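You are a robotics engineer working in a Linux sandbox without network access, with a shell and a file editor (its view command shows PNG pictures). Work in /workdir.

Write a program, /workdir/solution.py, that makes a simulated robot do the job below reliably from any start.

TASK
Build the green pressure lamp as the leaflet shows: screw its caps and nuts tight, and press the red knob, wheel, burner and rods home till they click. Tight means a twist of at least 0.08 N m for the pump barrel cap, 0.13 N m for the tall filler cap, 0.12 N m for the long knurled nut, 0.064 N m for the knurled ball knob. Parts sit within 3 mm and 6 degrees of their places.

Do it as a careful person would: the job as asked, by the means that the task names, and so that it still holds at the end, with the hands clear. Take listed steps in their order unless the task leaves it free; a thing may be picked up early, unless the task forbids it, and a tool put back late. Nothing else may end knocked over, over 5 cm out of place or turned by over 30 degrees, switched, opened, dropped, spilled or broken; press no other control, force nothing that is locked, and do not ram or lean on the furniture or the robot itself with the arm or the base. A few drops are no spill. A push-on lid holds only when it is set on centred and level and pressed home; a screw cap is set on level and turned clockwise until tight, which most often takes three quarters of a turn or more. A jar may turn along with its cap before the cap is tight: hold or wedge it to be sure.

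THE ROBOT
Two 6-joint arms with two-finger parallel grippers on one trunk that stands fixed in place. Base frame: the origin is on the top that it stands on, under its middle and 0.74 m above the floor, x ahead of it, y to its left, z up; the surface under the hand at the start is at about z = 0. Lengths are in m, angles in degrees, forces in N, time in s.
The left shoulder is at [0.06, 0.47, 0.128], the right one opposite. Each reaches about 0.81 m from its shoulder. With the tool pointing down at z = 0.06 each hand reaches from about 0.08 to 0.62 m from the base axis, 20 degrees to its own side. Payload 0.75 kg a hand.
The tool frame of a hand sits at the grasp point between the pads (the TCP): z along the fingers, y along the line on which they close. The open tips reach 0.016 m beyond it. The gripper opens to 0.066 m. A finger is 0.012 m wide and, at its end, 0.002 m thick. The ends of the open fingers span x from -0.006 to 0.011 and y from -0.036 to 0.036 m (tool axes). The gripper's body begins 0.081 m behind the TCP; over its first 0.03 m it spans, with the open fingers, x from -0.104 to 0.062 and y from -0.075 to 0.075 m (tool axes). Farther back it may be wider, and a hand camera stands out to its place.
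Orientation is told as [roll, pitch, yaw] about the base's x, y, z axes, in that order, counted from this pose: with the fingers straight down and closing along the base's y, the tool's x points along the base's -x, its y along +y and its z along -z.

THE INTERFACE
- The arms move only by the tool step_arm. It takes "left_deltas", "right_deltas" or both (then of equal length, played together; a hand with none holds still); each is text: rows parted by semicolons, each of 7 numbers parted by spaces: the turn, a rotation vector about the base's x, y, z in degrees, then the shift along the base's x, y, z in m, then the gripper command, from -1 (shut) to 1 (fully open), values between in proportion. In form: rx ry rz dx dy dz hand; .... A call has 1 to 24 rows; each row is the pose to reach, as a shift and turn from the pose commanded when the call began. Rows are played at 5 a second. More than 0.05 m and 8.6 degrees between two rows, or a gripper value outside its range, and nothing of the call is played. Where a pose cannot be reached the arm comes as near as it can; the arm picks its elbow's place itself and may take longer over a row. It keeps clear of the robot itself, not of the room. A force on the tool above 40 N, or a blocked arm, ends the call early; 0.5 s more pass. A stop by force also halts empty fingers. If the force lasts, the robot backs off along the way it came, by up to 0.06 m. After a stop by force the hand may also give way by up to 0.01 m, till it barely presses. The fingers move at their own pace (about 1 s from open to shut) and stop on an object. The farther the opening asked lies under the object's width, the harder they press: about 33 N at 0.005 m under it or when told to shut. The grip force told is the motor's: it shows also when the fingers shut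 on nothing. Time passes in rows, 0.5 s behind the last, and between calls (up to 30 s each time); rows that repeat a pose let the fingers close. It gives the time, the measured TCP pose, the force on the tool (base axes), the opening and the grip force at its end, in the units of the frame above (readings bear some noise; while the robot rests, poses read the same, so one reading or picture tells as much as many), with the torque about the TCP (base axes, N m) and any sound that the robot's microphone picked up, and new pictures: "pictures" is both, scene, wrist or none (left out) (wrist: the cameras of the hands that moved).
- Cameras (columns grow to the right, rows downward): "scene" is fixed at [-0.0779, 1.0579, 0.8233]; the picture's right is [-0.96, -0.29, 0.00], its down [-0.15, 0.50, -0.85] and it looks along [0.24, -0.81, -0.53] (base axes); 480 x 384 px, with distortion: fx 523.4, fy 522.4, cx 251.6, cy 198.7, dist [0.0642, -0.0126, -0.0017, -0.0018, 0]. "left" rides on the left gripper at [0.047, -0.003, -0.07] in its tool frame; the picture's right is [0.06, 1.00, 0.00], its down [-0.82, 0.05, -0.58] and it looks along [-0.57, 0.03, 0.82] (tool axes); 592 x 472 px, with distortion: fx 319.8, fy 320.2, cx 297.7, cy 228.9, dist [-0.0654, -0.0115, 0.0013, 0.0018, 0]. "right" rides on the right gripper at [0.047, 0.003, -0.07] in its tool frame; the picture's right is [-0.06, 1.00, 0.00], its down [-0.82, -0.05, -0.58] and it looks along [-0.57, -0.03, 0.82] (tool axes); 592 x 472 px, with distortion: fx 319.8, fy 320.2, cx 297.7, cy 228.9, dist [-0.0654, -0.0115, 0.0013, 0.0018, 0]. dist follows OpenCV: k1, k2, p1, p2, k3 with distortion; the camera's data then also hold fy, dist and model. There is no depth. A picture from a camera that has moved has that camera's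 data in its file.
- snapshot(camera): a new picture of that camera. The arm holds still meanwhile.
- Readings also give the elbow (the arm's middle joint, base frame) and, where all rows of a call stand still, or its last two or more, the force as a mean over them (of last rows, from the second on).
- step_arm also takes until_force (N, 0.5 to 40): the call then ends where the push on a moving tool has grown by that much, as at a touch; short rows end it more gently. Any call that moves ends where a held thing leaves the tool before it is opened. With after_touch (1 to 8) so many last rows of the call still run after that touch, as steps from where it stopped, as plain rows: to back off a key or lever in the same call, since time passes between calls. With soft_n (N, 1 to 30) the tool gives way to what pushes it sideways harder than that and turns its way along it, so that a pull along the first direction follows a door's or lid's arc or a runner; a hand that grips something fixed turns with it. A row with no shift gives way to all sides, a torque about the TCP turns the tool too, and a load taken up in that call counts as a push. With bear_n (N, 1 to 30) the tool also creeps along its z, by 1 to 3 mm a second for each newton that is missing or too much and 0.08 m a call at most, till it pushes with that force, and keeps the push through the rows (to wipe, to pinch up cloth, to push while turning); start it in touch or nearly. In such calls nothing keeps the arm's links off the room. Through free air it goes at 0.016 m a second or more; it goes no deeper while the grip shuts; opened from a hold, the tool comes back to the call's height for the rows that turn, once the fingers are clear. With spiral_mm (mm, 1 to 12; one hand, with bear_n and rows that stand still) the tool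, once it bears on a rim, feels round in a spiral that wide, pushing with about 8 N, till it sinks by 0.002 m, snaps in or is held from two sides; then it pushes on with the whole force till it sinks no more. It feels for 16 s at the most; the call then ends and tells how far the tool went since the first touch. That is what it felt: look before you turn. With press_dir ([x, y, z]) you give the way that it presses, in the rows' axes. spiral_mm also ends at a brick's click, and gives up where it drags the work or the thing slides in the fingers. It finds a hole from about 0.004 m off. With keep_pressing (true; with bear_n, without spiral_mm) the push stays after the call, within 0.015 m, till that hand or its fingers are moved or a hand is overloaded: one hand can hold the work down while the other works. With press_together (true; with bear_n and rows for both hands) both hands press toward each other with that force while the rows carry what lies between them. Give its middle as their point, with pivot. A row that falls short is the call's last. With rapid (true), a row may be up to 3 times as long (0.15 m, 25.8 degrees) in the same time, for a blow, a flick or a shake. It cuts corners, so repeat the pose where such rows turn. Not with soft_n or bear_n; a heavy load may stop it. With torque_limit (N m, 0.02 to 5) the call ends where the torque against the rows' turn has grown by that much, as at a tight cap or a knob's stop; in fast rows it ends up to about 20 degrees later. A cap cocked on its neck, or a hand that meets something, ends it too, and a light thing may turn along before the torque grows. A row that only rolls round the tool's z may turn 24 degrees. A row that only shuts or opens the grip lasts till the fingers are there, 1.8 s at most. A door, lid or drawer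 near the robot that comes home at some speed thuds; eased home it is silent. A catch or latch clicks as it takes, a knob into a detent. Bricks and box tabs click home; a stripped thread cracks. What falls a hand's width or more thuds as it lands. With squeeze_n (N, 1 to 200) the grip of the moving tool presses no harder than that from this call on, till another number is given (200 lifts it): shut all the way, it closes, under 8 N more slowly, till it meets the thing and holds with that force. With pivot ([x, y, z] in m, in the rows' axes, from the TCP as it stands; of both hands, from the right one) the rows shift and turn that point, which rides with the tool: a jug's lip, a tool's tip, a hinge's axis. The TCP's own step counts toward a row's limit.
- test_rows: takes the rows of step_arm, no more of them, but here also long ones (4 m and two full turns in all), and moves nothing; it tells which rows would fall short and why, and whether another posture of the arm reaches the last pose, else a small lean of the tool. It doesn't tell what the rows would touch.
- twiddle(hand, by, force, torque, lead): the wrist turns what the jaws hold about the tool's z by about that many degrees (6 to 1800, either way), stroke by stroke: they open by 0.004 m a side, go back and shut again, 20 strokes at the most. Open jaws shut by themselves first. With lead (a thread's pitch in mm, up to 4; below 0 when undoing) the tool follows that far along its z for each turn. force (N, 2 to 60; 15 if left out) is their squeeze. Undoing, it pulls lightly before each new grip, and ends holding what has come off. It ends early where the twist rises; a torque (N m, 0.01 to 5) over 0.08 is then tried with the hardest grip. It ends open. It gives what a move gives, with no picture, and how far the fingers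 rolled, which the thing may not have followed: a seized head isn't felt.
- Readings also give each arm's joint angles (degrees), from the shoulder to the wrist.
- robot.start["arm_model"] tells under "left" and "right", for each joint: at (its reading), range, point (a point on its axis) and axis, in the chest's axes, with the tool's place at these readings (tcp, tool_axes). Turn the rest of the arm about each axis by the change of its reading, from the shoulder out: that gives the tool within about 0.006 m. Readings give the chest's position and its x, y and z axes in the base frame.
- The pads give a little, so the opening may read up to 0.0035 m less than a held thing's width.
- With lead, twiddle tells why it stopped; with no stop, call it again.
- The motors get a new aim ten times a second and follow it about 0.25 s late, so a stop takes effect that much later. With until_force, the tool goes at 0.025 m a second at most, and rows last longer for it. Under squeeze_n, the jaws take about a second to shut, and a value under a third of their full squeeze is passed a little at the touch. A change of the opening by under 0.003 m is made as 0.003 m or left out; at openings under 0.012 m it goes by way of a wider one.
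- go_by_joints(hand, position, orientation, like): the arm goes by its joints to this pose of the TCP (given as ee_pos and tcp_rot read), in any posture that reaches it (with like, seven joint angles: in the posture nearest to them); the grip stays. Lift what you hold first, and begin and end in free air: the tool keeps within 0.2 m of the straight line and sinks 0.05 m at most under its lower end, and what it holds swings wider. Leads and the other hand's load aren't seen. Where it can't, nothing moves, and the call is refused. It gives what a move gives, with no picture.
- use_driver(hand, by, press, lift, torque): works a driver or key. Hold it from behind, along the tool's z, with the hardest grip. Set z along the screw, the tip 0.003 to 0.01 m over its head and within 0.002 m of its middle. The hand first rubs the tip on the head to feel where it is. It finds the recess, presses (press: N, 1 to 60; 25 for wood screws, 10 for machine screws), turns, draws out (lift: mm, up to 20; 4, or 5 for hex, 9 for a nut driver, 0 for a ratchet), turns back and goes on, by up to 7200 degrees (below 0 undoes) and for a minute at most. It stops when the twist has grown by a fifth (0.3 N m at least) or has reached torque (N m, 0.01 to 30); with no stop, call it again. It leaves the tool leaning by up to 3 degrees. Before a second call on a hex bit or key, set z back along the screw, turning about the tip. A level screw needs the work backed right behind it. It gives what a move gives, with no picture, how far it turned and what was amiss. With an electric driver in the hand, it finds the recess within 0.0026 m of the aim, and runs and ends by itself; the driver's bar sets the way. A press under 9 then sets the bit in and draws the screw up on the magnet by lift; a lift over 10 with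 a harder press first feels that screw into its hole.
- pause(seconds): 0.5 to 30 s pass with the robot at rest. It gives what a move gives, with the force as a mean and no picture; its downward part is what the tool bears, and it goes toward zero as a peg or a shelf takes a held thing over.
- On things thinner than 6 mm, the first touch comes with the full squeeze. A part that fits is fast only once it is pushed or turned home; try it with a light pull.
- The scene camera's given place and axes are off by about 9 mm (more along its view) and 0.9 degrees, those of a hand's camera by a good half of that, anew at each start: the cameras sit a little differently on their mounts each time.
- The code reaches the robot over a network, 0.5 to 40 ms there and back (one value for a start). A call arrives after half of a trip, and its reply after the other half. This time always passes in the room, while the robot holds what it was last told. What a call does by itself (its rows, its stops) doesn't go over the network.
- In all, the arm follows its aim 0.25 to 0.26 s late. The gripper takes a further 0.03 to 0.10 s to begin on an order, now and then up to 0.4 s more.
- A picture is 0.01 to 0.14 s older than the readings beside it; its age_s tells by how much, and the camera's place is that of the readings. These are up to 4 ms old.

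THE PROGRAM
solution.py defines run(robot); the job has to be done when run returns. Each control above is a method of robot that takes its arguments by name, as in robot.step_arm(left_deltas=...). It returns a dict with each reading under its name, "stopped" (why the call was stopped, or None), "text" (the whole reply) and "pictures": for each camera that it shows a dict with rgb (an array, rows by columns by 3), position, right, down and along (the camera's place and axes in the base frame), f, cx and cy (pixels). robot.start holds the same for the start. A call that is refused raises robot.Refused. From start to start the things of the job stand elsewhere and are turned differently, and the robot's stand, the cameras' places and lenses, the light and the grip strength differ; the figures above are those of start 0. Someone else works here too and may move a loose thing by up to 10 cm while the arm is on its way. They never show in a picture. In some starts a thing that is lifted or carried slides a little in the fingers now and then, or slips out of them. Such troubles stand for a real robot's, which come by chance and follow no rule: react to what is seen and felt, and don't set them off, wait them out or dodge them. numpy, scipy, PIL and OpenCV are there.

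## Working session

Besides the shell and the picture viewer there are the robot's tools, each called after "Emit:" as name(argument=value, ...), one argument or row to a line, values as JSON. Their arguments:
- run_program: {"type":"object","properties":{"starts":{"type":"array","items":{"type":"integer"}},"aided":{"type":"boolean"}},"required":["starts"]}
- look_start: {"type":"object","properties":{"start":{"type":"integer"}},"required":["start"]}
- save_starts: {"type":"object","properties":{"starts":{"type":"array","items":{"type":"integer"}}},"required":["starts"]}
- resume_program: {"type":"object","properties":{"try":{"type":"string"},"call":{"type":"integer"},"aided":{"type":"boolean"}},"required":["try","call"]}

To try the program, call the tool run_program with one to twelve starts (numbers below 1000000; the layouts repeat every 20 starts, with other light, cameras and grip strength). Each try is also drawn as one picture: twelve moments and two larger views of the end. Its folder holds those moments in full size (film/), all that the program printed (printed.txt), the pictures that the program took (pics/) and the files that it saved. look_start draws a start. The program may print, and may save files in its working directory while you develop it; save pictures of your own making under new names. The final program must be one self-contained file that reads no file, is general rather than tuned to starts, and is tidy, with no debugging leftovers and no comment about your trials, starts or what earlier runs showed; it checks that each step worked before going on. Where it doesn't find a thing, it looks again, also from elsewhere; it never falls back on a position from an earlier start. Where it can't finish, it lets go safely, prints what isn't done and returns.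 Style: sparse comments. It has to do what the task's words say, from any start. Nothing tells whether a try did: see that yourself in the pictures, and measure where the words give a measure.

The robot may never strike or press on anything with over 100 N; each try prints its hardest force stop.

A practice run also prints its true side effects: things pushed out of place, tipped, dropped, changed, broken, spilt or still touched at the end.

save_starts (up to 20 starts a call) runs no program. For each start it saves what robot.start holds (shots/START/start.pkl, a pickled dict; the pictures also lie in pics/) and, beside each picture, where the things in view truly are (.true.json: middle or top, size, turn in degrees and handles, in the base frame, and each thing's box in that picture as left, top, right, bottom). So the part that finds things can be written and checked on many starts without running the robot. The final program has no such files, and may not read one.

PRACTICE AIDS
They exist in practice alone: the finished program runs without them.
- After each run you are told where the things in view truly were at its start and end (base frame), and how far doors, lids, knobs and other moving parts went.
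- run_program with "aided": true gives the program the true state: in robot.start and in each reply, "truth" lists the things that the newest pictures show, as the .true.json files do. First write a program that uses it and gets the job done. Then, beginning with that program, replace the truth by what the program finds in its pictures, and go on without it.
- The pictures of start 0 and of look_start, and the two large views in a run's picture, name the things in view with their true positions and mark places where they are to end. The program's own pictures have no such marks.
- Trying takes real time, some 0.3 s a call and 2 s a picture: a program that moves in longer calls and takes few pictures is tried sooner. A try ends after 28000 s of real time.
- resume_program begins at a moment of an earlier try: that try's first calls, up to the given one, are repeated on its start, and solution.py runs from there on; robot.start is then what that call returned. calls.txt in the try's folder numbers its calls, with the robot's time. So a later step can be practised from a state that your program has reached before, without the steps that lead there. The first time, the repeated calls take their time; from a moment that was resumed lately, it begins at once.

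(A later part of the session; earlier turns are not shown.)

```bash
cd /workdir/dev; cat pb_job.py p9_grasp.py
```

```text
# ---------------------------------------------------------------- the job

TRIES = 10


def free_hand(arm, step):
    """Gets the hand out of whatever it was at. What it holds is put down at a station, or else right where it is."""
    world, part, grip = arm.world, arm.held, step.grip
    relax(arm)
    if part is not None and grip.holds(arm):
        try:
            line(arm, shifted(arm.T, (unthread(world, step) + 1 * MM) * Z), 8 * MM)
            return move(world, step, choose(world, step, direct=False))
        except Trouble:
            if arm.held is not None and grip.holds(arm):
                lower(arm, shifted(arm.T, -arm.T[2, 3] * Z), PAD)
                release(arm, grip, world.board)
    if arm.held is not None:
        arm.held = None
        world.lose(part)
    if arm.hand < -0.99:
        arm.grip(arm.opening + 6 * MM)
    if Room(arm).margins(arm.q[None], arm.opening)[0] < 0.7 * WIDE:
        withdraw(arm)


def set_in(world, step):
    """Takes the part a stage nearer to its place; returns whether it rests there."""
    if step.name not in world.things:
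        seek(world, step)
    part = world.things[step.name]
    if not part.firm or (part.parent is None and (part.T[2, 2] < 0.9 or part.name == 'ball')):
        inspect(world, part)
    if step.rests(world):
        return True
    move(world, step, choose(world, step))
    part.firm = part.firm and (step.rests(world) or part.parent is world.board)
    return part.firm and step.rests(world)


def advance(world, step):
    """Does the next thing for this part; returns whether the part is done."""
    if step.ledge and world.clicked() and step.name in world.things:
        world.fixed.add(step.name)
    if step.name not in world.fixed and not set_in(world, step):
        return False
    step.settle(world, step.deeper)
    if step.twist:
        screw(world, step)
    elif step.ledge and not world.clicked():
        press(world, step)
    step.settle(world, 0)
    return True


def build_in(world, step):
    world.sounds.clear()
    world.setbacks = 0
    for _ in range(TRIES):
        try:
            if advance(world, step):
                return True
        except world.troubles as trouble:
            print(f'{step.name}: {trouble}')
            say('TROUBLE', trouble, '' if isinstance(trouble, Trouble) else traceback.format_exc())  #D
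            world.setbacks += 1
            world.kit[step.name].firm = False
            for arm in sorted(world.arms, key=lambda arm: arm.held is None):
                with contextlib.suppress(*world.troubles):
                    free_hand(arm, step)
    return False


def run(robot):
    world, todo = World(robot), list(STEPS)
    try:
        survey(world)
        while todo and build_in(world, todo[0]):
            todo.pop(0)
    except world.troubles as trouble:
        print(trouble)
    for arm in world.arms:
        with contextlib.suppress(*world.troubles):
            park(arm)
    print('Not done: ' + ', '.join(step.name for step in todo) if todo else 'The lamp is built.')


# ---------------------------------------------------------------- the leaflet (millimetres and degrees)

class Place:
    """A pose in the frame of a host. A part gets there from above, through gates: at each, a height on its own axis
    (the mouth) meets a point of another thing. A turn by period makes no difference (0: no turn does)."""

    def __init__(self, host, local, gates, period=0):
        self.host, self.local, self.period = host, local, period
        self.gates = [(mouth * MM, guide, np.array(point) * MM) for mouth, guide, point in gates]

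    def pose(self, world, part=None):
        """The place in the board's frame, turned as nearly as may be like the part."""
        T = world.things[self.host].T @ self.local
        if part is None:
            return T
        R = T[:3, :3].T @ swing(part.T[:3, 2], T[:3, 2]) @ part.T[:3, :3]
        yaw = np.arctan2(R[1, 0], R[0, 0]) / DEG
        return T @ spot(0, 0, 0, self.period * round(yaw / self.period) if self.period else yaw)

    def heights(self, world):
        """How far above the place the part meets each gate."""
        level = self.pose(world)[2, 3]
        return [apply(world.things[guide].T, point)[2] - mouth - level for mouth, guide, point in self.gates]

    def lift(self, world):
        return max(self.heights(world)) + 18 * MM


class Grip:
    """The fingers close on width, radius away from the part's axis, and reach down to the height low.
    Open, they have to pass the width span; they let go with some ease."""

    def __init__(self, width, low, radius=0.0, span=0.0, ease=6.0):
        self.width, self.low, self.radius = width * MM, low * MM, radius * MM
        self.wide, self.loose = (max(width, span) + 8) * MM, (max(width, span) + ease) * MM

    def holds(self, arm):
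        return max(0.93 * self.width - 3.7 * MM, 0.8 * MM) < arm.opening < self.width + 3 * MM


class Step:
    """One part: where on the tank it is set down, and how much deeper it then goes: screwed to a twist,
    pressed with the fingers on a ledge, or by its own weight. Till then it may stand askew by lean."""

    def __init__(self, name, at, gates, grip, period=0, deeper=0.0, twist=0.0, ledge=None, lean=2, squeeze=HARD):
        self.name, self.place, self.grip = name, Place('tank', spot(*at), gates, period), grip
        self.deeper, self.twist, self.ledge, self.lean, self.squeeze = deeper * MM, twist, ledge, lean * DEG, squeeze
        self.falls = bool(deeper and not twist and not ledge)

    def offset(self, world):
        """How far the part is from its final place: sideways, upward and in angle."""
        part = world.things[self.name]
        d = gap(part.T, self.place.pose(world, part))
        return norm(d[:2]), d[2] + self.deeper, norm(d[3:])

    def rests(self, world):
        """Whether the part is set down in its place."""
        aside, height, angle = self.offset(world)
        return aside < 3 * MM and -3 * MM < height < 2.5 * MM + self.deeper * (not self.falls) and angle < self.lean + 5 * DEG

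    def settle(self, world, height):
        """Keeps what is thought of the part within the play of its place, up to a height above its final one."""
        part, play = world.things[self.name], np.repeat([1.2 * MM, self.lean if height else 2 * DEG], 3)
        seat = inv(part.parent.T) @ shifted(self.place.pose(world, part), -self.deeper * Z)
        part.local, part.firm = nudge(seat, gap(part.local, seat).clip(-play, play + np.r_[height * Z, 0 * Z])), True


PUMP, FILLER, VALVE, FEED, MIDDLE = (0, -58), (0, 58), (-58, 0), (-27, 0), (0, 0)
PISTON, JET, STEM = ('plunger', (0, 0, 64.6)), ('generator', (0, 0, 82)), ('burner', (0, 0, 156.7))
STEPS = [
    Step('plunger', (*PUMP, 28.2), [(0, 'tank', (*PUMP, 76))], Grip(5.9, 52)),
    Step('pump cap', (*PUMP, 72.7), [(0, *PISTON), (11, *PISTON), (0, 'tank', (*PUMP, 76))], Grip(27, 3.5),
         deeper=4.9, twist=0.08),
    Step('knob', (*PUMP, 87.6), [(0, *PISTON)], Grip(19.6, 3.5), deeper=1.5, ledge=Grip(0, 18.5)),
    Step('strainer', (*FILLER, 67), [(0, 'tank', (*FILLER, 79.7))], Grip(20.9, 14.5)),
    Step('wheel', (*VALVE, 78), [(0, 'tank', (*VALVE, 84))], Grip(28.3, 3.5), deeper=1.8, ledge=Grip(0, 16.8)),
    Step('filler cap', (*FILLER, 74), [(0, 'strainer', (0, 0, 20.1)), (0, 'tank', (*FILLER, 79.7))], Grip(29, 8),
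         deeper=4.8, twist=0.13),
    Step('collar', (*MIDDLE, 64), [(0, 'tank', (*MIDDLE, 126)), (0, 'tank', (*MIDDLE, 92))], Grip(1.9, 32, 39.1)),
    Step('plate', (*MIDDLE, 110.2), [(0, 'tank', (*MIDDLE, 126))], Grip(2.3, 3.8, 51.8), period=360),
    Step('baffle', (*MIDDLE, 113), [(0, 'tank', (*MIDDLE, 126))], Grip(25.7, 3.8), period=360),
    Step('generator', (*FEED, 116.2), [(0, 'tank', (*FEED, 126))], Grip(5.7, 52)),
    Step('nut', (*FEED, 120), [(0, *JET), (26, *JET), (0, 'tank', (*FEED, 129))], Grip(20.6, 13),
         deeper=5.2, twist=0.12),
    Step('burner', (*MIDDLE, 115.3), [(0, 'tank', (*MIDDLE, 123.1))], Grip(5.9, 103), period=360,
         deeper=1.7, ledge=Grip(5.9, 100)),
    *[Step(f'rod {k + 1}', (*at, 114), [(0, 'plate', (*at, 12.8))], Grip(5.9, 66, span=10.4),
           deeper=1.5, ledge=Grip(4.7, 88, span=12), lean=8) for k, at in enumerate(BOSSES)],
    Step('globe', (*MIDDLE, 112.6), [(0, *STEM), (0, 'plate', (0, 0, 105)), (0, 'plate', (0, 0, 8.5))],
         Grip(2.6, 84, 47.8)),
    Step('ring', (*MIDDLE, 209), [(0, *STEM), (0, 'globe', (0, 0, 99))], Grip(2.1, 4, 51.8, ease=3.8),
         period=90, deeper=11.7),
    Step('hood', (*MIDDLE, 205.5), [(0, *STEM), (46, *STEM)], Grip(58, 37)),
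    Step('ball', (*MIDDLE, 265.6), [(0, *STEM)], Grip(25, 5), deeper=6.1, twist=0.064, squeeze=6),
]
ROD_RACKS = [spot(*at, 12) for at in (*ROD_RACK, (-10, -255))]
RACKS = {'plunger': [HOMES['plunger']], 'burner': [HOMES['burner']], 'generator': [HOMES['generator']],
         **{f'rod {k + 1}': ROD_RACKS for k in range(4)}}
ANCHORS = np.array([(-70, -240, 0), (-70, 160, 0), (-180, -110, 0)]) * MM


def stations(world, part, lying):
    """Free places where a part can be put down, to be taken afresh."""
    others = [t for t in world.things.values() if t is not part]
    if part.name in RACKS and not lying:
        places = [Place('board', T, [(0, 'board', (*T[:2, 3] / MM, 26))]) for T in RACKS[part.name]]
        if part.name.startswith('rod'):
            places += [step.place for step in STEPS if step.name.startswith('rod') and step.name != part.name]
        return [place for place in places if all(norm(t.T[:3, 3] - place.pose(world)[:3, 3]) > 12 * MM for t in others)]
    turns = [rot(Z * yaw * DEG) @ rot(Y * 90 * DEG) for yaw in range(0, 360, 45)] if lying else [np.eye(3)]
    cloud = (part.cloud - part.middle) @ turns[0].T
    clutter = cKDTree(np.vstack([apply(t.T, t.cloud)[:, :2] for t in others]))
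    places = []
    for anchor in ANCHORS:
        spots = anchor + square(60, 10)
        room = clutter.query(spots[:, :2])[0] - norm(cloud[:, :2], axis=1).max()
        k = np.argmax(np.minimum(room, 30 * MM) - 0.15 * norm(spots - anchor, axis=1))
        for R in turns if room[k] > 8 * MM else ():
            T = frame(spots[k] + (floor(spots[k]) - cloud[:, 2].min()) * Z - R @ part.middle, R)
            places.append(Place('board', T, [(0, 'board', T[:3, 3] / MM + 6 * Z)]))
    return places


# ---------------------------------------------------------------- choosing grasps

LEANS, TILTS, TURNS = np.arange(-170, 181, 10) * DEG, np.arange(0, 41, 4) * DEG, np.arange(24) * 15 * DEG
PAD, AXLE = np.array([2.5, 0, 9.8]) * MM, np.array([0.5, 0, 9.8]) * MM
DEPTH, TIP = 5.5 * MM, 5.1 * MM


def grasps(grip):
    """The tool's poses in the part's frame, by lean, wall and turn."""
    lean, wall, turn = np.meshgrid(LEANS, (-1, 1) if grip.radius else (0,), TURNS, indexing='ij')
    R = spins(Z, turn) @ spins(Y, np.pi - lean)
    height = grip.low + np.maximum(DEPTH * np.cos(lean) + TIP * np.abs(np.sin(lean)), 3 * MM)
    return frames(height[..., None] * Z + wall[..., None] * grip.radius * R[..., 1] - R @ PAD, R)


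def rolls(arm, grip, part):
    """The tool's poses in a cap's frame, by tilt toward the shoulder and by turn about the tool's own axis."""
    toward = apply(inv(part.T), arm.base[:3, 3])
    R = spins(unit(np.cross(Z, toward)), TILTS[:, None]) @ spins(Z, TURNS + np.arctan2(*toward[1::-1])) @ rot(Y * np.pi)
    return frames((grip.low + DEPTH) * Z - R @ AXLE, R)


def rate(room, T, rise, opening):
    """The cost of each tool pose, reached from rise above it; infinite where it cannot be had. Also gives the postures."""
    shape, T = T.shape[:-2], T.reshape(-1, 4, 4)
    Q = np.array([room.arm.solve(frames(T[:, :3, 3] + h * Z, T[:, :3, :3])) for h in levels(rise)])
    cost = strain(Q).max(0) + (np.arccos(-T[:, 2, 2].clip(-1, 1)) / (45 * DEG)) ** 2 + 3 * T[:, 2, 1] ** 2
    cost[(T[:, 2, 2] > -0.15) | (np.abs(T[:, 2, 1]) > 0.6) | ~(np.ptp(Q, axis=0).max(1) < 70 * DEG)] = np.inf
    tightest = np.full(len(T), 1.0)
    for postures in Q:
        k = np.flatnonzero(np.isfinite(cost) & (tightest > 1.2 * MM))
        tightest[k] = np.minimum(tightest[k], room.margins(postures[k], opening))
    cost += np.where(tightest > 1.2 * MM, 4 * np.exp(-np.abs(tightest) / (3 * MM)), np.inf)
    cost += RANDOM.random(len(cost)) * min(room.arm.world.setbacks, 3)
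    return cost.reshape(shape), Q[0].reshape(*shape, 6)


def levels(rise):
    return np.linspace(0, rise, 3 + int(rise / 0.06))


def column(arm, T, rise):
    """The postures on the way up from a tool pose."""
    return list(arm.solve(np.array([shifted(T, h * Z) for h in levels(rise)])))


def headroom(grip, part):
    """How far the hand has to rise to be clear of the part."""
    return max(0.035, apply(part.T, part.cloud)[:, 2].max() - apply(part.T, Z * grip.low)[2] + 0.018)


def reaches(arm, grip, part, G):
    """The costs and postures of the grasps G of a part where it is."""
    return rate(Room(arm, [arm.other], [part, arm.world.board]), part.T @ G, headroom(grip, part), grip.wide)


def sweeps(cost, Q):
    """For each grasp of a cap: the cost of the best clockwise stroke that begins with it, and its angle."""
    worst, best, angle = cost, np.full(cost.shape, np.inf), np.zeros(cost.shape)
    for n in range(1, 13):
        smooth = np.abs(np.roll(Q, n, -2) - np.roll(Q, n - 1, -2)).max(-1) < 40 * DEG
        worst = np.maximum(worst, np.where(smooth, np.roll(cost, n, -1), np.inf))
        better = worst + 12 / n < best
        best, angle = np.where(better, worst + 12 / n, best), np.where(better, n * 15 * DEG, angle)
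    return best, angle


class Plan:
    """The one of the grasps G that serves best both to take a part and to put it at a place."""

    def __init__(self, arm, grip, part, place, G, picks):
        world = arm.world
        self.arm, self.place, self.lift, target = arm, place, place.lift(world), place.pose(world)
        T = target @ G
        T[~np.isfinite(picks).any(-1)] = np.nan
        room = Room(arm, [arm.other, part], [part.at(target)] * (part is not arm.held) + [world.board])
        puts, Q = rate(room, T, self.lift, grip.loose)
        link = np.where((np.subtract.outer(np.arange(24), np.arange(24)) * 15) % (place.period or 15), np.inf, 0)
        total = picks[..., None] + puts[..., None, :] + link
        lean, wall, first, second = np.unravel_index(total.argmin(), total.shape)
        self.cost, self.grasp = total.min(), G[lean, wall, first]
        self.target = T[lean, wall, second] @ inv(self.grasp)
        self.text = '%s to %s %s cost %.1f = %.1f + %.1f lean %.0f turn %.0f>%.0f %s' % (arm.side, place.host, pose(place.local), self.cost, picks[lean, wall, first], puts[lean, wall, second], LEANS[lean] / DEG, first * 15, second * 15, (Q[lean, wall, second] / DEG).round())  #D


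def plans(world, grip, part, places):
    """The feasible ways to get the part to one of the places, the cheapest first."""
    found = []
    for arm in world.arms if places else ():
        if part is arm.held:
            G = frames(np.zeros(3), spins(Z, TURNS))[None, None] @ inv(part.local)
            picks = np.where(TURNS, np.inf, 0)[None, None]
        elif part is not arm.other.held:
            G = grasps(grip)
            picks = reaches(arm, grip, part, G)[0]
        if part is not arm.other.held and np.isfinite(picks).any():
            found += [Plan(arm, grip, part, place, G, picks) for place in places]
    return sorted((plan for plan in found if np.isfinite(plan.cost)), key=lambda plan: plan.cost)


def choose(world, step, direct=True):
    """The plan that takes the part to its place or, where no good grasp serves for that, to a station on the way."""
    part = world.things[step.name]
    found = plans(world, step.grip, part, [step.place] * direct)[:1]
    for lying, good in ((False, 3.5 if part.name.startswith('rod') else 7), (True, 12))[:2 - (part.name == 'burner')]:
        if any(plan.cost < good for plan in found):
            break
        for plan in plans(world, step.grip, part, stations(world, part, lying)):
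            if any(other.cost < max(good, np.hypot(plan.cost, 3)) for other in found):
                break
            world.things[step.name] = ghost = part.at(plan.target)
            onward = plans(world, step.grip, ghost, [step.place])
            world.things[step.name] = part
            plan.cost = norm([plan.cost, 2, onward[0].cost if onward else 50])
            found.append(plan)
    if not found:
        raise Trouble(f'no grasp serves for the {step.name}')
    say('  plan', step.name, min(found, key=lambda plan: plan.cost).text, 'total %.1f' % min(plan.cost for plan in found))  #D
    return min(found, key=lambda plan: plan.cost)


def watch(arm, part, poses, grasp, opening, postures):
    """Brings the idle arm to where it best sees the part, held at the poses, and the lamp beside it.
    It keeps clear of the other arm's postures."""
    worker, others, stages = arm.other, [t for t in arm.world.things.values() if t is not part], []
    lamp = np.vstack([apply(t.T, t.outline) for t in arm.world.stack(arm.world.things['tank']) if t is not part])[::7]

    def view_at(eye, q):
        view = copy.copy(eye.view)
        view.T = eye.posed(q)[0] @ eye.mount
        return view

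    def insight(view, ghost, hiding):
        edges = Edges(view, [ghost], [ghost, *others, *hiding], 6.0)
        J = np.c_[edges.push, np.cross(edges.P - ghost.T[:3, 3], edges.push)]
        return J.T @ J * 15 / (len(J) + 40)

    def doubt(q):
        view, fingers = view_at(arm, q), arm.bulk(q, OPEN)[:2]
        deviations = [np.diag(np.linalg.inv(known + insight(view, ghost, hand + fingers))) ** 0.5
                      for ghost, hand, known in stages]
        rays = lamp[view.within(view.project(lamp))] - view.T[:3, 3]
        seen = cast([stages[0][0], *stages[0][1], *fingers], view.T[:3, 3], unit(rays))[0] > norm(rays, axis=1)
        return (np.average(deviations, 0, weights) @ np.r_[np.array([1, 1, 0.4]) / MM, np.array([0.4, 0.4, 0]) / DEG]
                + 2 * np.exp(-seen.sum() / 25))

    for T in poses:
        ghost, q = part.at(T), worker.solve(T @ grasp)
        hand = worker.bulk(q, opening)
        stages.append((ghost, hand, np.linalg.inv(spread(2, 4)) + 0.1 * insight(view_at(worker, q), ghost, hand[:2])))
    weights = (3, 1)[:len(poses)]
    target = np.average([apply(T, 0.7 * part.middle) for T in poses], 0, weights)
    swept = [part.at(worker.posed(q)[0] @ inv(grasp)) for q in postures if np.isfinite(q).all()]
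    room, tried = Room(arm, close=swept, postures=postures), []
    for distances in ((0.14, 0.18, 0.24, 0.33), (0.4, 0.48)):
        Q, _, far, roll = sights(arm, target, np.array(distances) + part.sizes.max() / 2, (14, 26, 38, 52))
        cost = 0.1 * np.abs(roll) + 0.3 * strain(Q) + 0.1 * norm((Q - arm.q) * STRAIN, axis=1)
        order = np.argsort(cost + 3 * far + RANDOM.random(len(Q)))[:900]
        for k in np.array_split(order, len(order) // 30 + 1):
            if len(tried) < 50:
                tried += [(cost[i] + doubt(Q[i]), i) for i in k[room.margins(Q[k], OPEN) > WIDE + 8 * MM]]
        if tried:
            say('  watch', len(tried), 'best %.2f' % min(tried)[0], 'own %.2f' % cost[min(tried)[1]], 'far %.2f' % far[min(tried)[1]], 'slope %.0f' % (np.arcsin(-_[min(tried)[1], 2]) / DEG))  #D
            return travel(arm, Q[min(tried)[1]], OPEN)
    say('  watch PARKED')  #D
    park(arm)
```

```bash
cd /workdir/dev; cat p4_arm.py p5_world.py
```

```text
# ---------------------------------------------------------------- arms (in axes at the shoulder)

UPPER, KINK, FORE, TOOL = np.hypot(0.0595, 0.3), np.arctan2(0.0595, 0.3), 0.3, 0.1998
LIMITS = np.array([(-74, -45, 28, -140, 20, -166), (74, 66, 168, 140, 121, 166)]) * DEG
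OPEN, HARD = 0.066, 200


def spins(axis, a):
    K = np.cross(np.eye(3), axis)
    return np.eye(3) + np.sin(a)[..., None, None] * K + (1 - np.cos(a))[..., None, None] * (K @ K)


def frames(t, R):
    T = np.zeros(np.broadcast_shapes(t.shape[:-1], R.shape[:-2]) + (4, 4))
    T[..., :3, :3], T[..., :3, 3], T[..., 3, 3] = R, t, 1
    return T


def chain(Q):
    """The tool's poses at the joint angles Q, with the joints' points and axes."""
    R, p, points, axes = np.eye(3), np.zeros(Q.shape[:-1] + (3,)), [], []
    links = [(0, 0, 0), (0.0595, 0, 0.3), (0, 0, FORE), (0, 0, 0), (0, 0, 0), (0, 0, TOOL)]
    for j, (axis, link) in enumerate(zip((Z, Y, Y, Z, Y, Z), links)):
        R = R @ spins(axis, Q[..., j])
        points.append(p)
        axes.append(R @ axis)
        p = p + R @ link
    return frames(p, R), np.stack(points, -2), np.stack(axes, -2)


def jacobian(q):
    T, points, axes = chain(q)
    return T, np.c_[np.cross(axes, T[:3, 3] - points), axes].T


def angles(T):
    """The joint angles for tool poses, elbow up and wrist bent down; NaN out of reach."""
    w = T[..., :3, 3] - TOOL * T[..., :3, 2]
    far, slope = norm(w, axis=-1), np.arctan2(np.hypot(w[..., 0], w[..., 1]), w[..., 2])
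    with np.errstate(invalid='ignore'):
        upper = slope - np.arccos((UPPER ** 2 + far ** 2 - FORE ** 2) / (2 * UPPER * far)) - KINK
        fore = slope + np.arccos((FORE ** 2 + far ** 2 - UPPER ** 2) / (2 * FORE * far))
    waist = np.arctan2(w[..., 1], w[..., 0])
    M = spins(Y, -fore) @ spins(Z, -waist) @ T[..., :3, :3]
    return np.stack([waist, upper, fore - upper, np.arctan2(M[..., 1, 2], M[..., 0, 2]),
                     np.arccos(M[..., 2, 2].clip(-1, 1)), np.arctan2(M[..., 2, 1], -M[..., 2, 0])], -1)


def loads(Q):
    """The lever of the hand's weight about each joint."""
    T, points, axes = chain(Q)
    return -np.cross(axes, (T[..., :3, 3] - 0.11 * T[..., :3, 2])[..., None, :] - points)[..., 2]


def read_pose(position, rpy):
    return frame(position, Rotation.from_euler('xyz', rpy, degrees=True).as_matrix() @ np.diag([-1.0, 1, -1]))


class Arm:
    """One arm: its readings, what has been learnt of their errors, and its commands."""

    BASE, ZERO, SAG, MOUNT, DRIFT = (slice(k, k + 6) for k in range(0, 30, 6))
    WANDER = spread(0.35, 0.1)
    UNKNOWN = block_diag(spread([6, 3, 2], 0.4), np.diag([0.1, 0.8, 0.8, 3, 3, 3.5]) ** 2 * DEG ** 2,
                         np.diag([0.01, 0.6, 1.2, 2, 2, 0.01]) ** 2 * DEG ** 2, spread([6, 6, 9], 0.6), WANDER)

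    def __init__(self, world, side, start):
        self.world, self.side, self.slot = world, side, None
        self.shoulder = np.array(start['arm_model'][side]['point'][1]) + np.round(start['chest position'], 3)
        self.signs = np.array([-1, 1, 1, -1, 1, -1]) if side == 'left' else np.ones(6)
        self.errors, self.wood = np.zeros(30), (4.78, 0.235, -0.415)
        self.q = self.other = None
        self.hand, self.held, self.sure = 1.0, None, False
        self.slack = np.zeros(6)
        self.friction = np.array([(0, 0, 0.14, 0), (0, -2.7, 0.3, 1.8), (-0.35, 0, 0.5, 0),
                                  (0, -3, 0.13, 0), (-0.1, 0, 0.22, 0), (0, 0, 0.2, 0)]) * DEG
        self.doubt = np.array([np.diag([0.1, 0.3, 0.08, 0.3]), np.diag([0.3, 1, 0.3, 0.7]), np.diag([0.4, 0.5, 0.2, 0.3]),
                               *[np.diag([0.1, 1, 0.08, 0.3])] * 3]) ** 2 * DEG ** 2
        self.fingers = [Thing('finger', FINGERS[k], parent=self) for k in (-1, 1)]
        self.body, self.forearm = Thing('hand', HAND, parent=self), Thing('forearm', FOREARM)
        self.read(start)
        self.command = chain(self.q + self.lag(self.q)[0])[0]
        camera = start['pictures'][side]
        self.mount = inv(read_pose(start[side + '_ee_pos'], start[side + '_tcp_rot'])) @ frame(
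            camera['position'], np.array([camera['right'], camera['down'], camera['along']]).T)
        self.mount[:3, :3] = rot(rotvec(self.mount[:3, :3]))

    def read(self, reply):
        q = np.array(reply[self.side + '_joint angles'])[[0, 1, 3, 4, 5, 6]] * self.signs * DEG
        self.reading = shifted(read_pose(reply[self.side + '_ee_pos'], reply[self.side + '_tcp_rot']), -self.shoulder)
        T, J = jacobian(q)
        weight = np.r_[np.full(3, 1 / (0.07 * MM)), np.full(3, 1 / (0.04 * DEG))]
        J, e = J * weight[:, None], gap(self.reading, T) * weight
        q = q + np.linalg.solve(J.T @ J + np.eye(6) / (0.04 * DEG) ** 2, J.T @ e)
        self.travel = 0 if self.q is None else norm(q - self.q)
        self.q, self.opening = q, reply[self.side + '_opening']
        self.force, self.moment = (np.array(reply[self.side + key]) for key in ('_force', '_moment'))
        for thing, k in zip(self.fingers, (-1, 1)):
            thing.local = frame(k * Y * self.opening / 2)
        self.correct(self.errors, 0)

    def state(self):
        return self.errors

    def correct(self, state, d):
        self.errors = e = state + d
        self.base = nudge(frame(self.shoulder), e[self.BASE])
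        self.load = loads(self.q)
        T, self.J = jacobian(self.q + e[self.ZERO] + e[self.SAG] * self.load)
        self.T = nudge(self.base @ T, e[self.DRIFT])

    def sway(self, n):
        A, L = np.zeros((6, n)), lever(self.T[:3, 3])
        J = L @ np.kron(np.eye(2), self.base[:3, :3]) @ self.J
        A[:, self.slot] = np.c_[lever(self.base[:3, 3]), J, J * self.load, np.zeros((6, 6)), L]
        return A

    def camera(self):
        return self.T @ nudge(self.mount, self.errors[self.MOUNT])

    def camera_sway(self, n):
        A = self.sway(n)
        A[:, self.slot][:, self.MOUNT] = carry(self.T) @ lever(self.mount[:3, 3])
        return A

    def posed(self, Q):
        """The tool's true poses and the joints' points at the readings Q."""
        T, points, _ = chain(Q + self.errors[self.ZERO] + self.errors[self.SAG] * loads(Q))
        return self.base @ T, apply(self.base, points)

    def bulk(self, q, opening):
        """The fingers, hand and forearm at a posture, as things that hide others."""
        T, joints = self.posed(q)
        fingers = [thing.at(T @ frame(k * Y * opening / 2)) for thing, k in zip(self.fingers, (-1, 1))]
        return [*fingers, self.body.at(T), self.forearm.at(frame(joints[2], swing(Z, unit(joints[3] - joints[2]))))]

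    def solve(self, T):
        """The readings at which the tool truly has the poses T."""
        drift = self.errors[self.DRIFT]
        Q = angles(inv(self.base) @ frames(T[..., :3, 3] - drift[:3], rot(-drift[3:]) @ T[..., :3, :3]))
        Q = Q - self.errors[self.ZERO]
        return Q - self.errors[self.SAG] * loads(Q - self.errors[self.SAG] * loads(Q))

    def lag(self, Q):
        """How far the joints hang behind their command, and how far friction holds them either way."""
        g = loads(Q)
        a, b, c, d = self.friction.T
        return a + b * g, np.maximum(c + d * np.abs(g), 0.05 * DEG)

    def learn(self, ways):
        lead = np.nan_to_num(angles(self.command) - self.q)
        for j in np.flatnonzero(ways):
            h = np.array([1, self.load[j], ways[j], ways[j] * abs(self.load[j])])
            gain = self.doubt[j] @ h / (h @ self.doubt[j] @ h + (0.25 * DEG) ** 2)
            self.friction[j] += gain * np.clip(lead[j] - h @ self.friction[j], -0.7 * DEG, 0.7 * DEG)
            self.doubt[j] -= np.outer(gain, h @ self.doubt[j])

    def send(self, poses, **options):
        """Commands the poses, one a row or more. Returns whether the arm was let through."""
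        poses = self.split(poses)
        for k in range(0, len(poses), 24):
            steps = [gap(T, self.command) for T in poses[k:k + 24]]
            rows = ['%.3f %.3f %.3f %.5f %.5f %.5f %.4f' % (*d[3:] / DEG, *d[:3], self.hand) for d in steps]
            reply = self.world.call('step_arm', **{self.side + '_deltas': '; '.join(rows)}, **options)
            self.command = poses[k:k + 24][-1]
            if reply['stopped'] or 'out of reach' in reply['text']:
                self.command, self.sure, self.slack = self.reading, False, np.zeros(6)
                return False
        return True

    def grip(self, opening, **options):
        self.hand = 2 * np.clip(opening / OPEN, 0, 1) - 1
        self.send([self.command], **options)

    def follow(self, Q, stride=30 * MM, learn=False, pace=6.5 * DEG, **options):
        """Follows a joint path that begins where the arm is, leading each joint by its lag."""
        T = chain(Q)[0]
        turn = np.arccos(np.clip((np.einsum('nij,nij->n', T[1:, :3, :3], T[:-1, :3, :3]) - 1) / 2, -1, 1))
        cost = np.maximum(norm(np.diff(T[:, :3, 3], axis=0), axis=1) / stride, turn / pace)
        cost = np.r_[0, np.cumsum(np.maximum(cost, np.abs(np.diff(Q, axis=0)).max(1) / (9 * DEG)))]
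        n = max(1, int(np.ceil(cost[-1])))
        marks = np.linspace(0, cost[-1], n + 1)
        if n > 2:
            marks = np.r_[0, marks[1] / 3, marks[1:-1], marks[-1] - marks[1] / 3, marks[-1]]
        Q = np.array([np.interp(marks, cost, column) for column in Q.T]).T
        middle, play = self.lag(Q)
        slack, stuck, run, aims = self.slack.copy(), Q[0].copy(), np.zeros(6), []
        bias = np.nan_to_num(angles(self.command) - self.q - middle[0] - slack * play[0])
        for k in range(1, len(Q)):
            moved = np.abs(Q[k] - stuck) > 0.04 * DEG
            way = np.where(moved, np.sign(Q[k] - stuck), slack)
            run = np.where(way == slack, run, 0) + (Q[k] - stuck) * moved
            slack, stuck = way, np.where(moved, Q[k], stuck)
            aims.append(Q[k] + middle[k] + slack * play[k] + bias * np.exp(-(norm(Q[k] - Q[0]) / 0.25) ** 2))
        if not self.send(chain(np.array(aims))[0], **options):
            return False
        self.slack = slack
        if learn and self.sure and norm(Q[-1] - Q[0]) > 0.25:
            self.learn(np.where(np.abs(run) > 1.5 * DEG, slack, 0))
        return True

    def split(self, poses):
        """Puts in rows wherever a step would be too long."""
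        out, last = [], self.command
        for T in poses:
            d = gap(T, last)
            rolls = norm(d[:3]) + norm(np.cross(d[3:], last[:3, 2])) < 1e-6
            n = int(max(norm(d[:3]) / 0.049, norm(d[3:]) / ((23 if rolls else 8.5) * DEG))) + 1
            out += [nudge(last, d * (k + 1) / n) for k in range(n)]
            last = T
        return out

    def anchor(self):
        """Makes the commanded pose known, by giving one outright."""
        q = self.q + self.lag(self.q)[0]
        T = shifted(chain(q)[0], self.shoulder)
        rpy = Rotation.from_matrix(T[:3, :3] @ np.diag([-1.0, 1, -1])).as_euler('xyz', degrees=True)
        try:
            self.world.call('go_by_joints', hand=self.side, position=T[:3, 3].tolist(), orientation=rpy.tolist(),
                            like=np.insert(q * self.signs / DEG, 2, 0).tolist())
        except self.world.robot.Refused:
            return
        self.command, self.slack, self.sure = chain(q)[0], np.zeros(6), True


# ---------------------------------------------------------------- the filter

RANDOM = np.random.default_rng(1)


def explore(J, offsets, merit, S, reach):
    """The pose change that best matches the edges, by rounds of ever finer random trials."""
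    k = RANDOM.permutation(len(J))[:260]
    J, s, inverse = J[k], np.arange(-reach - 4, reach + 5), np.linalg.inv(S)
    trials = RANDOM.normal(size=(150 * reach, len(S))) @ np.linalg.cholesky(S).T
    trials[0] = 0
    for width in np.geomspace(max(reach / 7, 1.5), 1.0, 3 + reach // 8):
        table = (merit[k, None] * np.exp(-0.5 * ((s[:, None] - offsets[k, None]) / width) ** 2)).max(2)
        table[:, [0, -1]] = table.mean(1, keepdims=True) / 2
        table = np.log(1 + table / (table.mean(1, keepdims=True) + 0.1))
        at = np.clip(trials @ J.T + reach + 4.5, 0, len(s) - 1).astype(int)
        score = table[np.arange(len(k)), at].sum(1) * min(0.5, 50 / len(k))
        score -= 0.5 * (trials @ inverse * trials).sum(1)
        best = trials[np.argsort(-score)[:40]]
        scatter = np.linalg.cholesky(np.linalg.inv(4 * inverse + J.T @ J / len(k) / (0.6 * width) ** 2))
        trials = np.r_[best, np.repeat(best, 20, 0) + RANDOM.normal(size=(800, len(S))) @ scatter.T]
    return best[0]


def match(J, offsets, merit, S, z0, d):
    """Draws the change d to the nearest edges; z0 is how far the prior's middle lies behind."""
    for sigma in np.geomspace(1.4, 0.6, 7):
        w = merit * np.exp(-0.5 * ((offsets - (J @ d)[:, None]) / sigma) ** 2)
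        w = w / (w.sum(1, keepdims=True) + 0.15)
        H = (J.T * w.sum(1)) @ J / (2 * sigma) ** 2
        pull = np.linalg.solve(np.eye(len(S)) + H @ S, J.T @ (w * offsets).sum(1) / (2 * sigma) ** 2 + H @ z0)
        d = S @ pull - z0
    return d, pull, H, w.sum(1)


class World:
    """Both arms' errors and all parts' poses, in one Kalman filter that is fed with edges."""

    def __init__(self, robot):
        self.robot, self.members, self.P, self.sounds = robot, [], np.zeros((0, 0)), []
        self.troubles = Trouble, robot.Refused, ValueError, np.linalg.LinAlgError
        self.last_seen, self.fixed, self.setbacks = {}, set(), 0
        self.arms = [Arm(self, side, robot.start) for side in ('left', 'right')]
        self.left, self.right = self.arms
        self.left.other, self.right.other = self.right, self.left
        for arm in self.arms:
            arm.correct(arm.errors, np.r_[-0.335, 0.055, np.zeros(28)])
            self.enrol(arm, arm.UNKNOWN)
        self.loosen(50, 1.5)
        self.board = Thing('board', SHAPES['board'])
        self.kit = {name: Thing(name, SHAPES[name.rstrip(' 1234')]) for name in ('tank', *PARTS)}
        self.things = {'board': self.board}

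    def call(self, control, **arguments):
        reply = self.listen(getattr(self.robot, control)(**arguments))
        for arm in self.arms:
            arm.read(reply)
            keep, k = np.exp(-arm.travel / 0.6), np.arange(len(self.P))[arm.slot][arm.DRIFT]
            self.P[k] *= keep
            self.P[:, k] *= keep
            self.P[np.ix_(k, k)] += (1 - keep ** 2) * arm.WANDER
            arm.correct(np.r_[arm.errors[:-6], keep * arm.errors[-6:]], 0)
        return reply

    def listen(self, reply):
        self.sounds += [line for line in reply['text'].splitlines() if line.startswith('heard')]
        return reply

    def clicked(self):
        return any(word in sound for sound in self.sounds for word in ('snap', 'click'))

    def enrol(self, member, cov):
        member.slot = slice(len(self.P), len(self.P) + len(cov))
        self.members.append(member)
        self.P = block_diag(self.P, cov)

    def loosen(self, shift, turn):
        """Allows for the board having slid."""
        A = np.zeros((len(self.P), 6))
        for arm in self.arms:
            A[arm.slot][arm.BASE] = lever(-arm.base[:3, 3])
        self.P += A @ spread([shift, shift, 0], [0, 0, turn]) @ A.T

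    def put(self, name, local, cov, parent=None):
        """Enters a part afresh."""
        thing = self.things[name] = self.kit[name]
        if thing.slot is None:
            self.enrol(thing, cov)
        thing.local, thing.parent = local, parent
        self.P[thing.slot], self.P[:, thing.slot] = 0, 0
        self.P[thing.slot, thing.slot] = cov
        return thing

    def lose(self, thing):
        thing.local, thing.parent = self.things.pop(thing.name).T, None
        self.last_seen[thing.name] = thing.T

    def update(self, H, miss, noise):
        gain = self.P @ H.T @ np.linalg.inv(H @ self.P @ H.T + noise)
        for member in self.members:
            member.correct(member.state(), (gain @ miss)[member.slot])
        self.P = self.P - gain @ H @ self.P

    def blur(self, thing, cov):
        self.P[thing.slot, thing.slot] += cov

    def jostle(self, shift):
        """Allows for the tank having turned and slid between its cleats, and the board with it."""
        self.blur(self.things['tank'], spread([shift, shift, 0], [0, 0, shift]))
        self.loosen(0.3 * shift, 0.05 * shift)

    def save(self):
        return self.P.copy(), [member.state() for member in self.members]

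    def load(self, saved):
        self.P = saved[0].copy()
        for member, state in zip(self.members, saved[1]):
            member.correct(state, np.zeros(len(self.P))[member.slot])

    def scene(self, eye):
        return [*self.things.values(), *self.left.fingers, *self.right.fingers, *eye.other.bulk(eye.other.q, 0)[2:]]

    def snap(self, arm):
        reply = self.listen(self.robot.snapshot(camera=arm.side))
        arm.view = view = View(reply['pictures'][arm.side], arm.camera(), arm.wood)
        view.arm, view.placed = arm, True
        return view

    def stamp(self, view):
        """Notes where the camera and the hands are now thought to have been for the picture."""
        arm, other = view.arm, view.arm.other
        view.T, view.hands = arm.camera(), arm.bulk(arm.q, arm.opening)[:2] + other.bulk(other.q, other.opening)

    def stack(self, host):
        """A thing with all that stands firm on it."""
        return [host] + [t for t in self.things.values() if t.parent is host and t.firm]

    def register(self, view, things=None, need=0.43):
        """Fits the picture to what stands firm, with growing allowance for a shoved lamp and for the arm's errors."""
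        things = things or [t for t in self.things.values() if t.firm]
        best = before = self.save()
        most = 0.85 * need
        for shove, doubt in ((0, 0), (6, 0), (1, 0.1), (2, 0.2), (4, 0.4), (4, 0.4), (7, 0.7)):
            self.load(before)
            self.P[view.arm.slot, view.arm.slot] += doubt ** 2 * view.arm.UNKNOWN
            self.loosen(20 * doubt, 2 * doubt)
            self.jostle(shove)
            if shove and not doubt:
                self.fit([view], self.stack(self.things['tank']))
            share = self.fit([view], things, few=40 * (shove > 0)) - (0.1 * need + 0.1 * doubt) * (shove > 0)
            if share > most:
                best, most = self.save(), share
            if most > need or shove and best is not before:
                break
        self.load(best)
        self.stamp(view)
        return best is not before

    def fit(self, views, things, need=0.0, floor=spread(0.1, 0.1), few=0):
        """Fits the things' edges to the pictures. Returns the share that matched, counting few more that did not;
        under need, nothing changes."""
        n, before = len(self.P), self.save()
        dx, share = np.zeros(n), 0.0
        for turn in range(4):
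            blocks, A, seen = [], [], []
            for view in views:
                view.T, eye = view.arm.camera(), view.arm.camera_sway(n)
                edges = Edges(view, things, self.scene(view.arm), 6.0 if len(things) > 2 else 4.0)
                seen += [(view, edges)] * (len(edges.P) > 0)
                for i in np.unique(edges.owner):
                    P, g = edges.P[edges.owner == i], edges.push[edges.owner == i]
                    blocks.append(np.c_[g, np.cross(P - P.mean(0), g)])
                    A.append(lever(-P.mean(0)) @ (things[i].sway(n) - eye))
            if sum(len(block) for block in blocks) < 12:
                share = 0.0
                break
            J, A = block_diag(*blocks), np.vstack(A)
            S, z0 = A @ self.P @ A.T + np.kron(np.eye(len(blocks)), floor), A @ dx
            if turn == 0:
                doubt = np.percentile(np.sqrt(((J @ S) * J).sum(1)), 90)
            reach = int(np.clip(2.5 * doubt + 2.5, 3, 45))
            offsets, merit = (np.vstack(v) for v in zip(*[crossings(*pair, reach, 3 if reach < 10 else 6) for pair in seen]))
            d = np.zeros(len(S))
            if doubt > 1.3:
                near = np.linalg.inv(np.linalg.inv(S) + (turn > 0) * J.T @ J / len(J) / (0.5 * doubt) ** 2)
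                d = explore(J, offsets, merit, near, reach)
            d, pull, H, hits = match(J, offsets, merit, S, z0, d)
            dx, share = self.P @ A.T @ pull, hits.sum() / (len(hits) + few)
            for member, state in zip(self.members, before[1]):
                member.correct(state, dx[member.slot])
            doubt = min(doubt, np.percentile(np.abs(J @ d), 90)) / 4
            if doubt < 0.5:
                break
        if share <= need:
            self.load(before)
        else:
            K = self.P @ A.T
            self.P = self.P - K @ np.linalg.solve(np.eye(len(S)) + H @ S, H @ K.T)
            self.P = (self.P + self.P.T) / 2
        for view in views:
            self.stamp(view)
        self.count = [len(edges.P) for _, edges in seen]  #D
        return share
```

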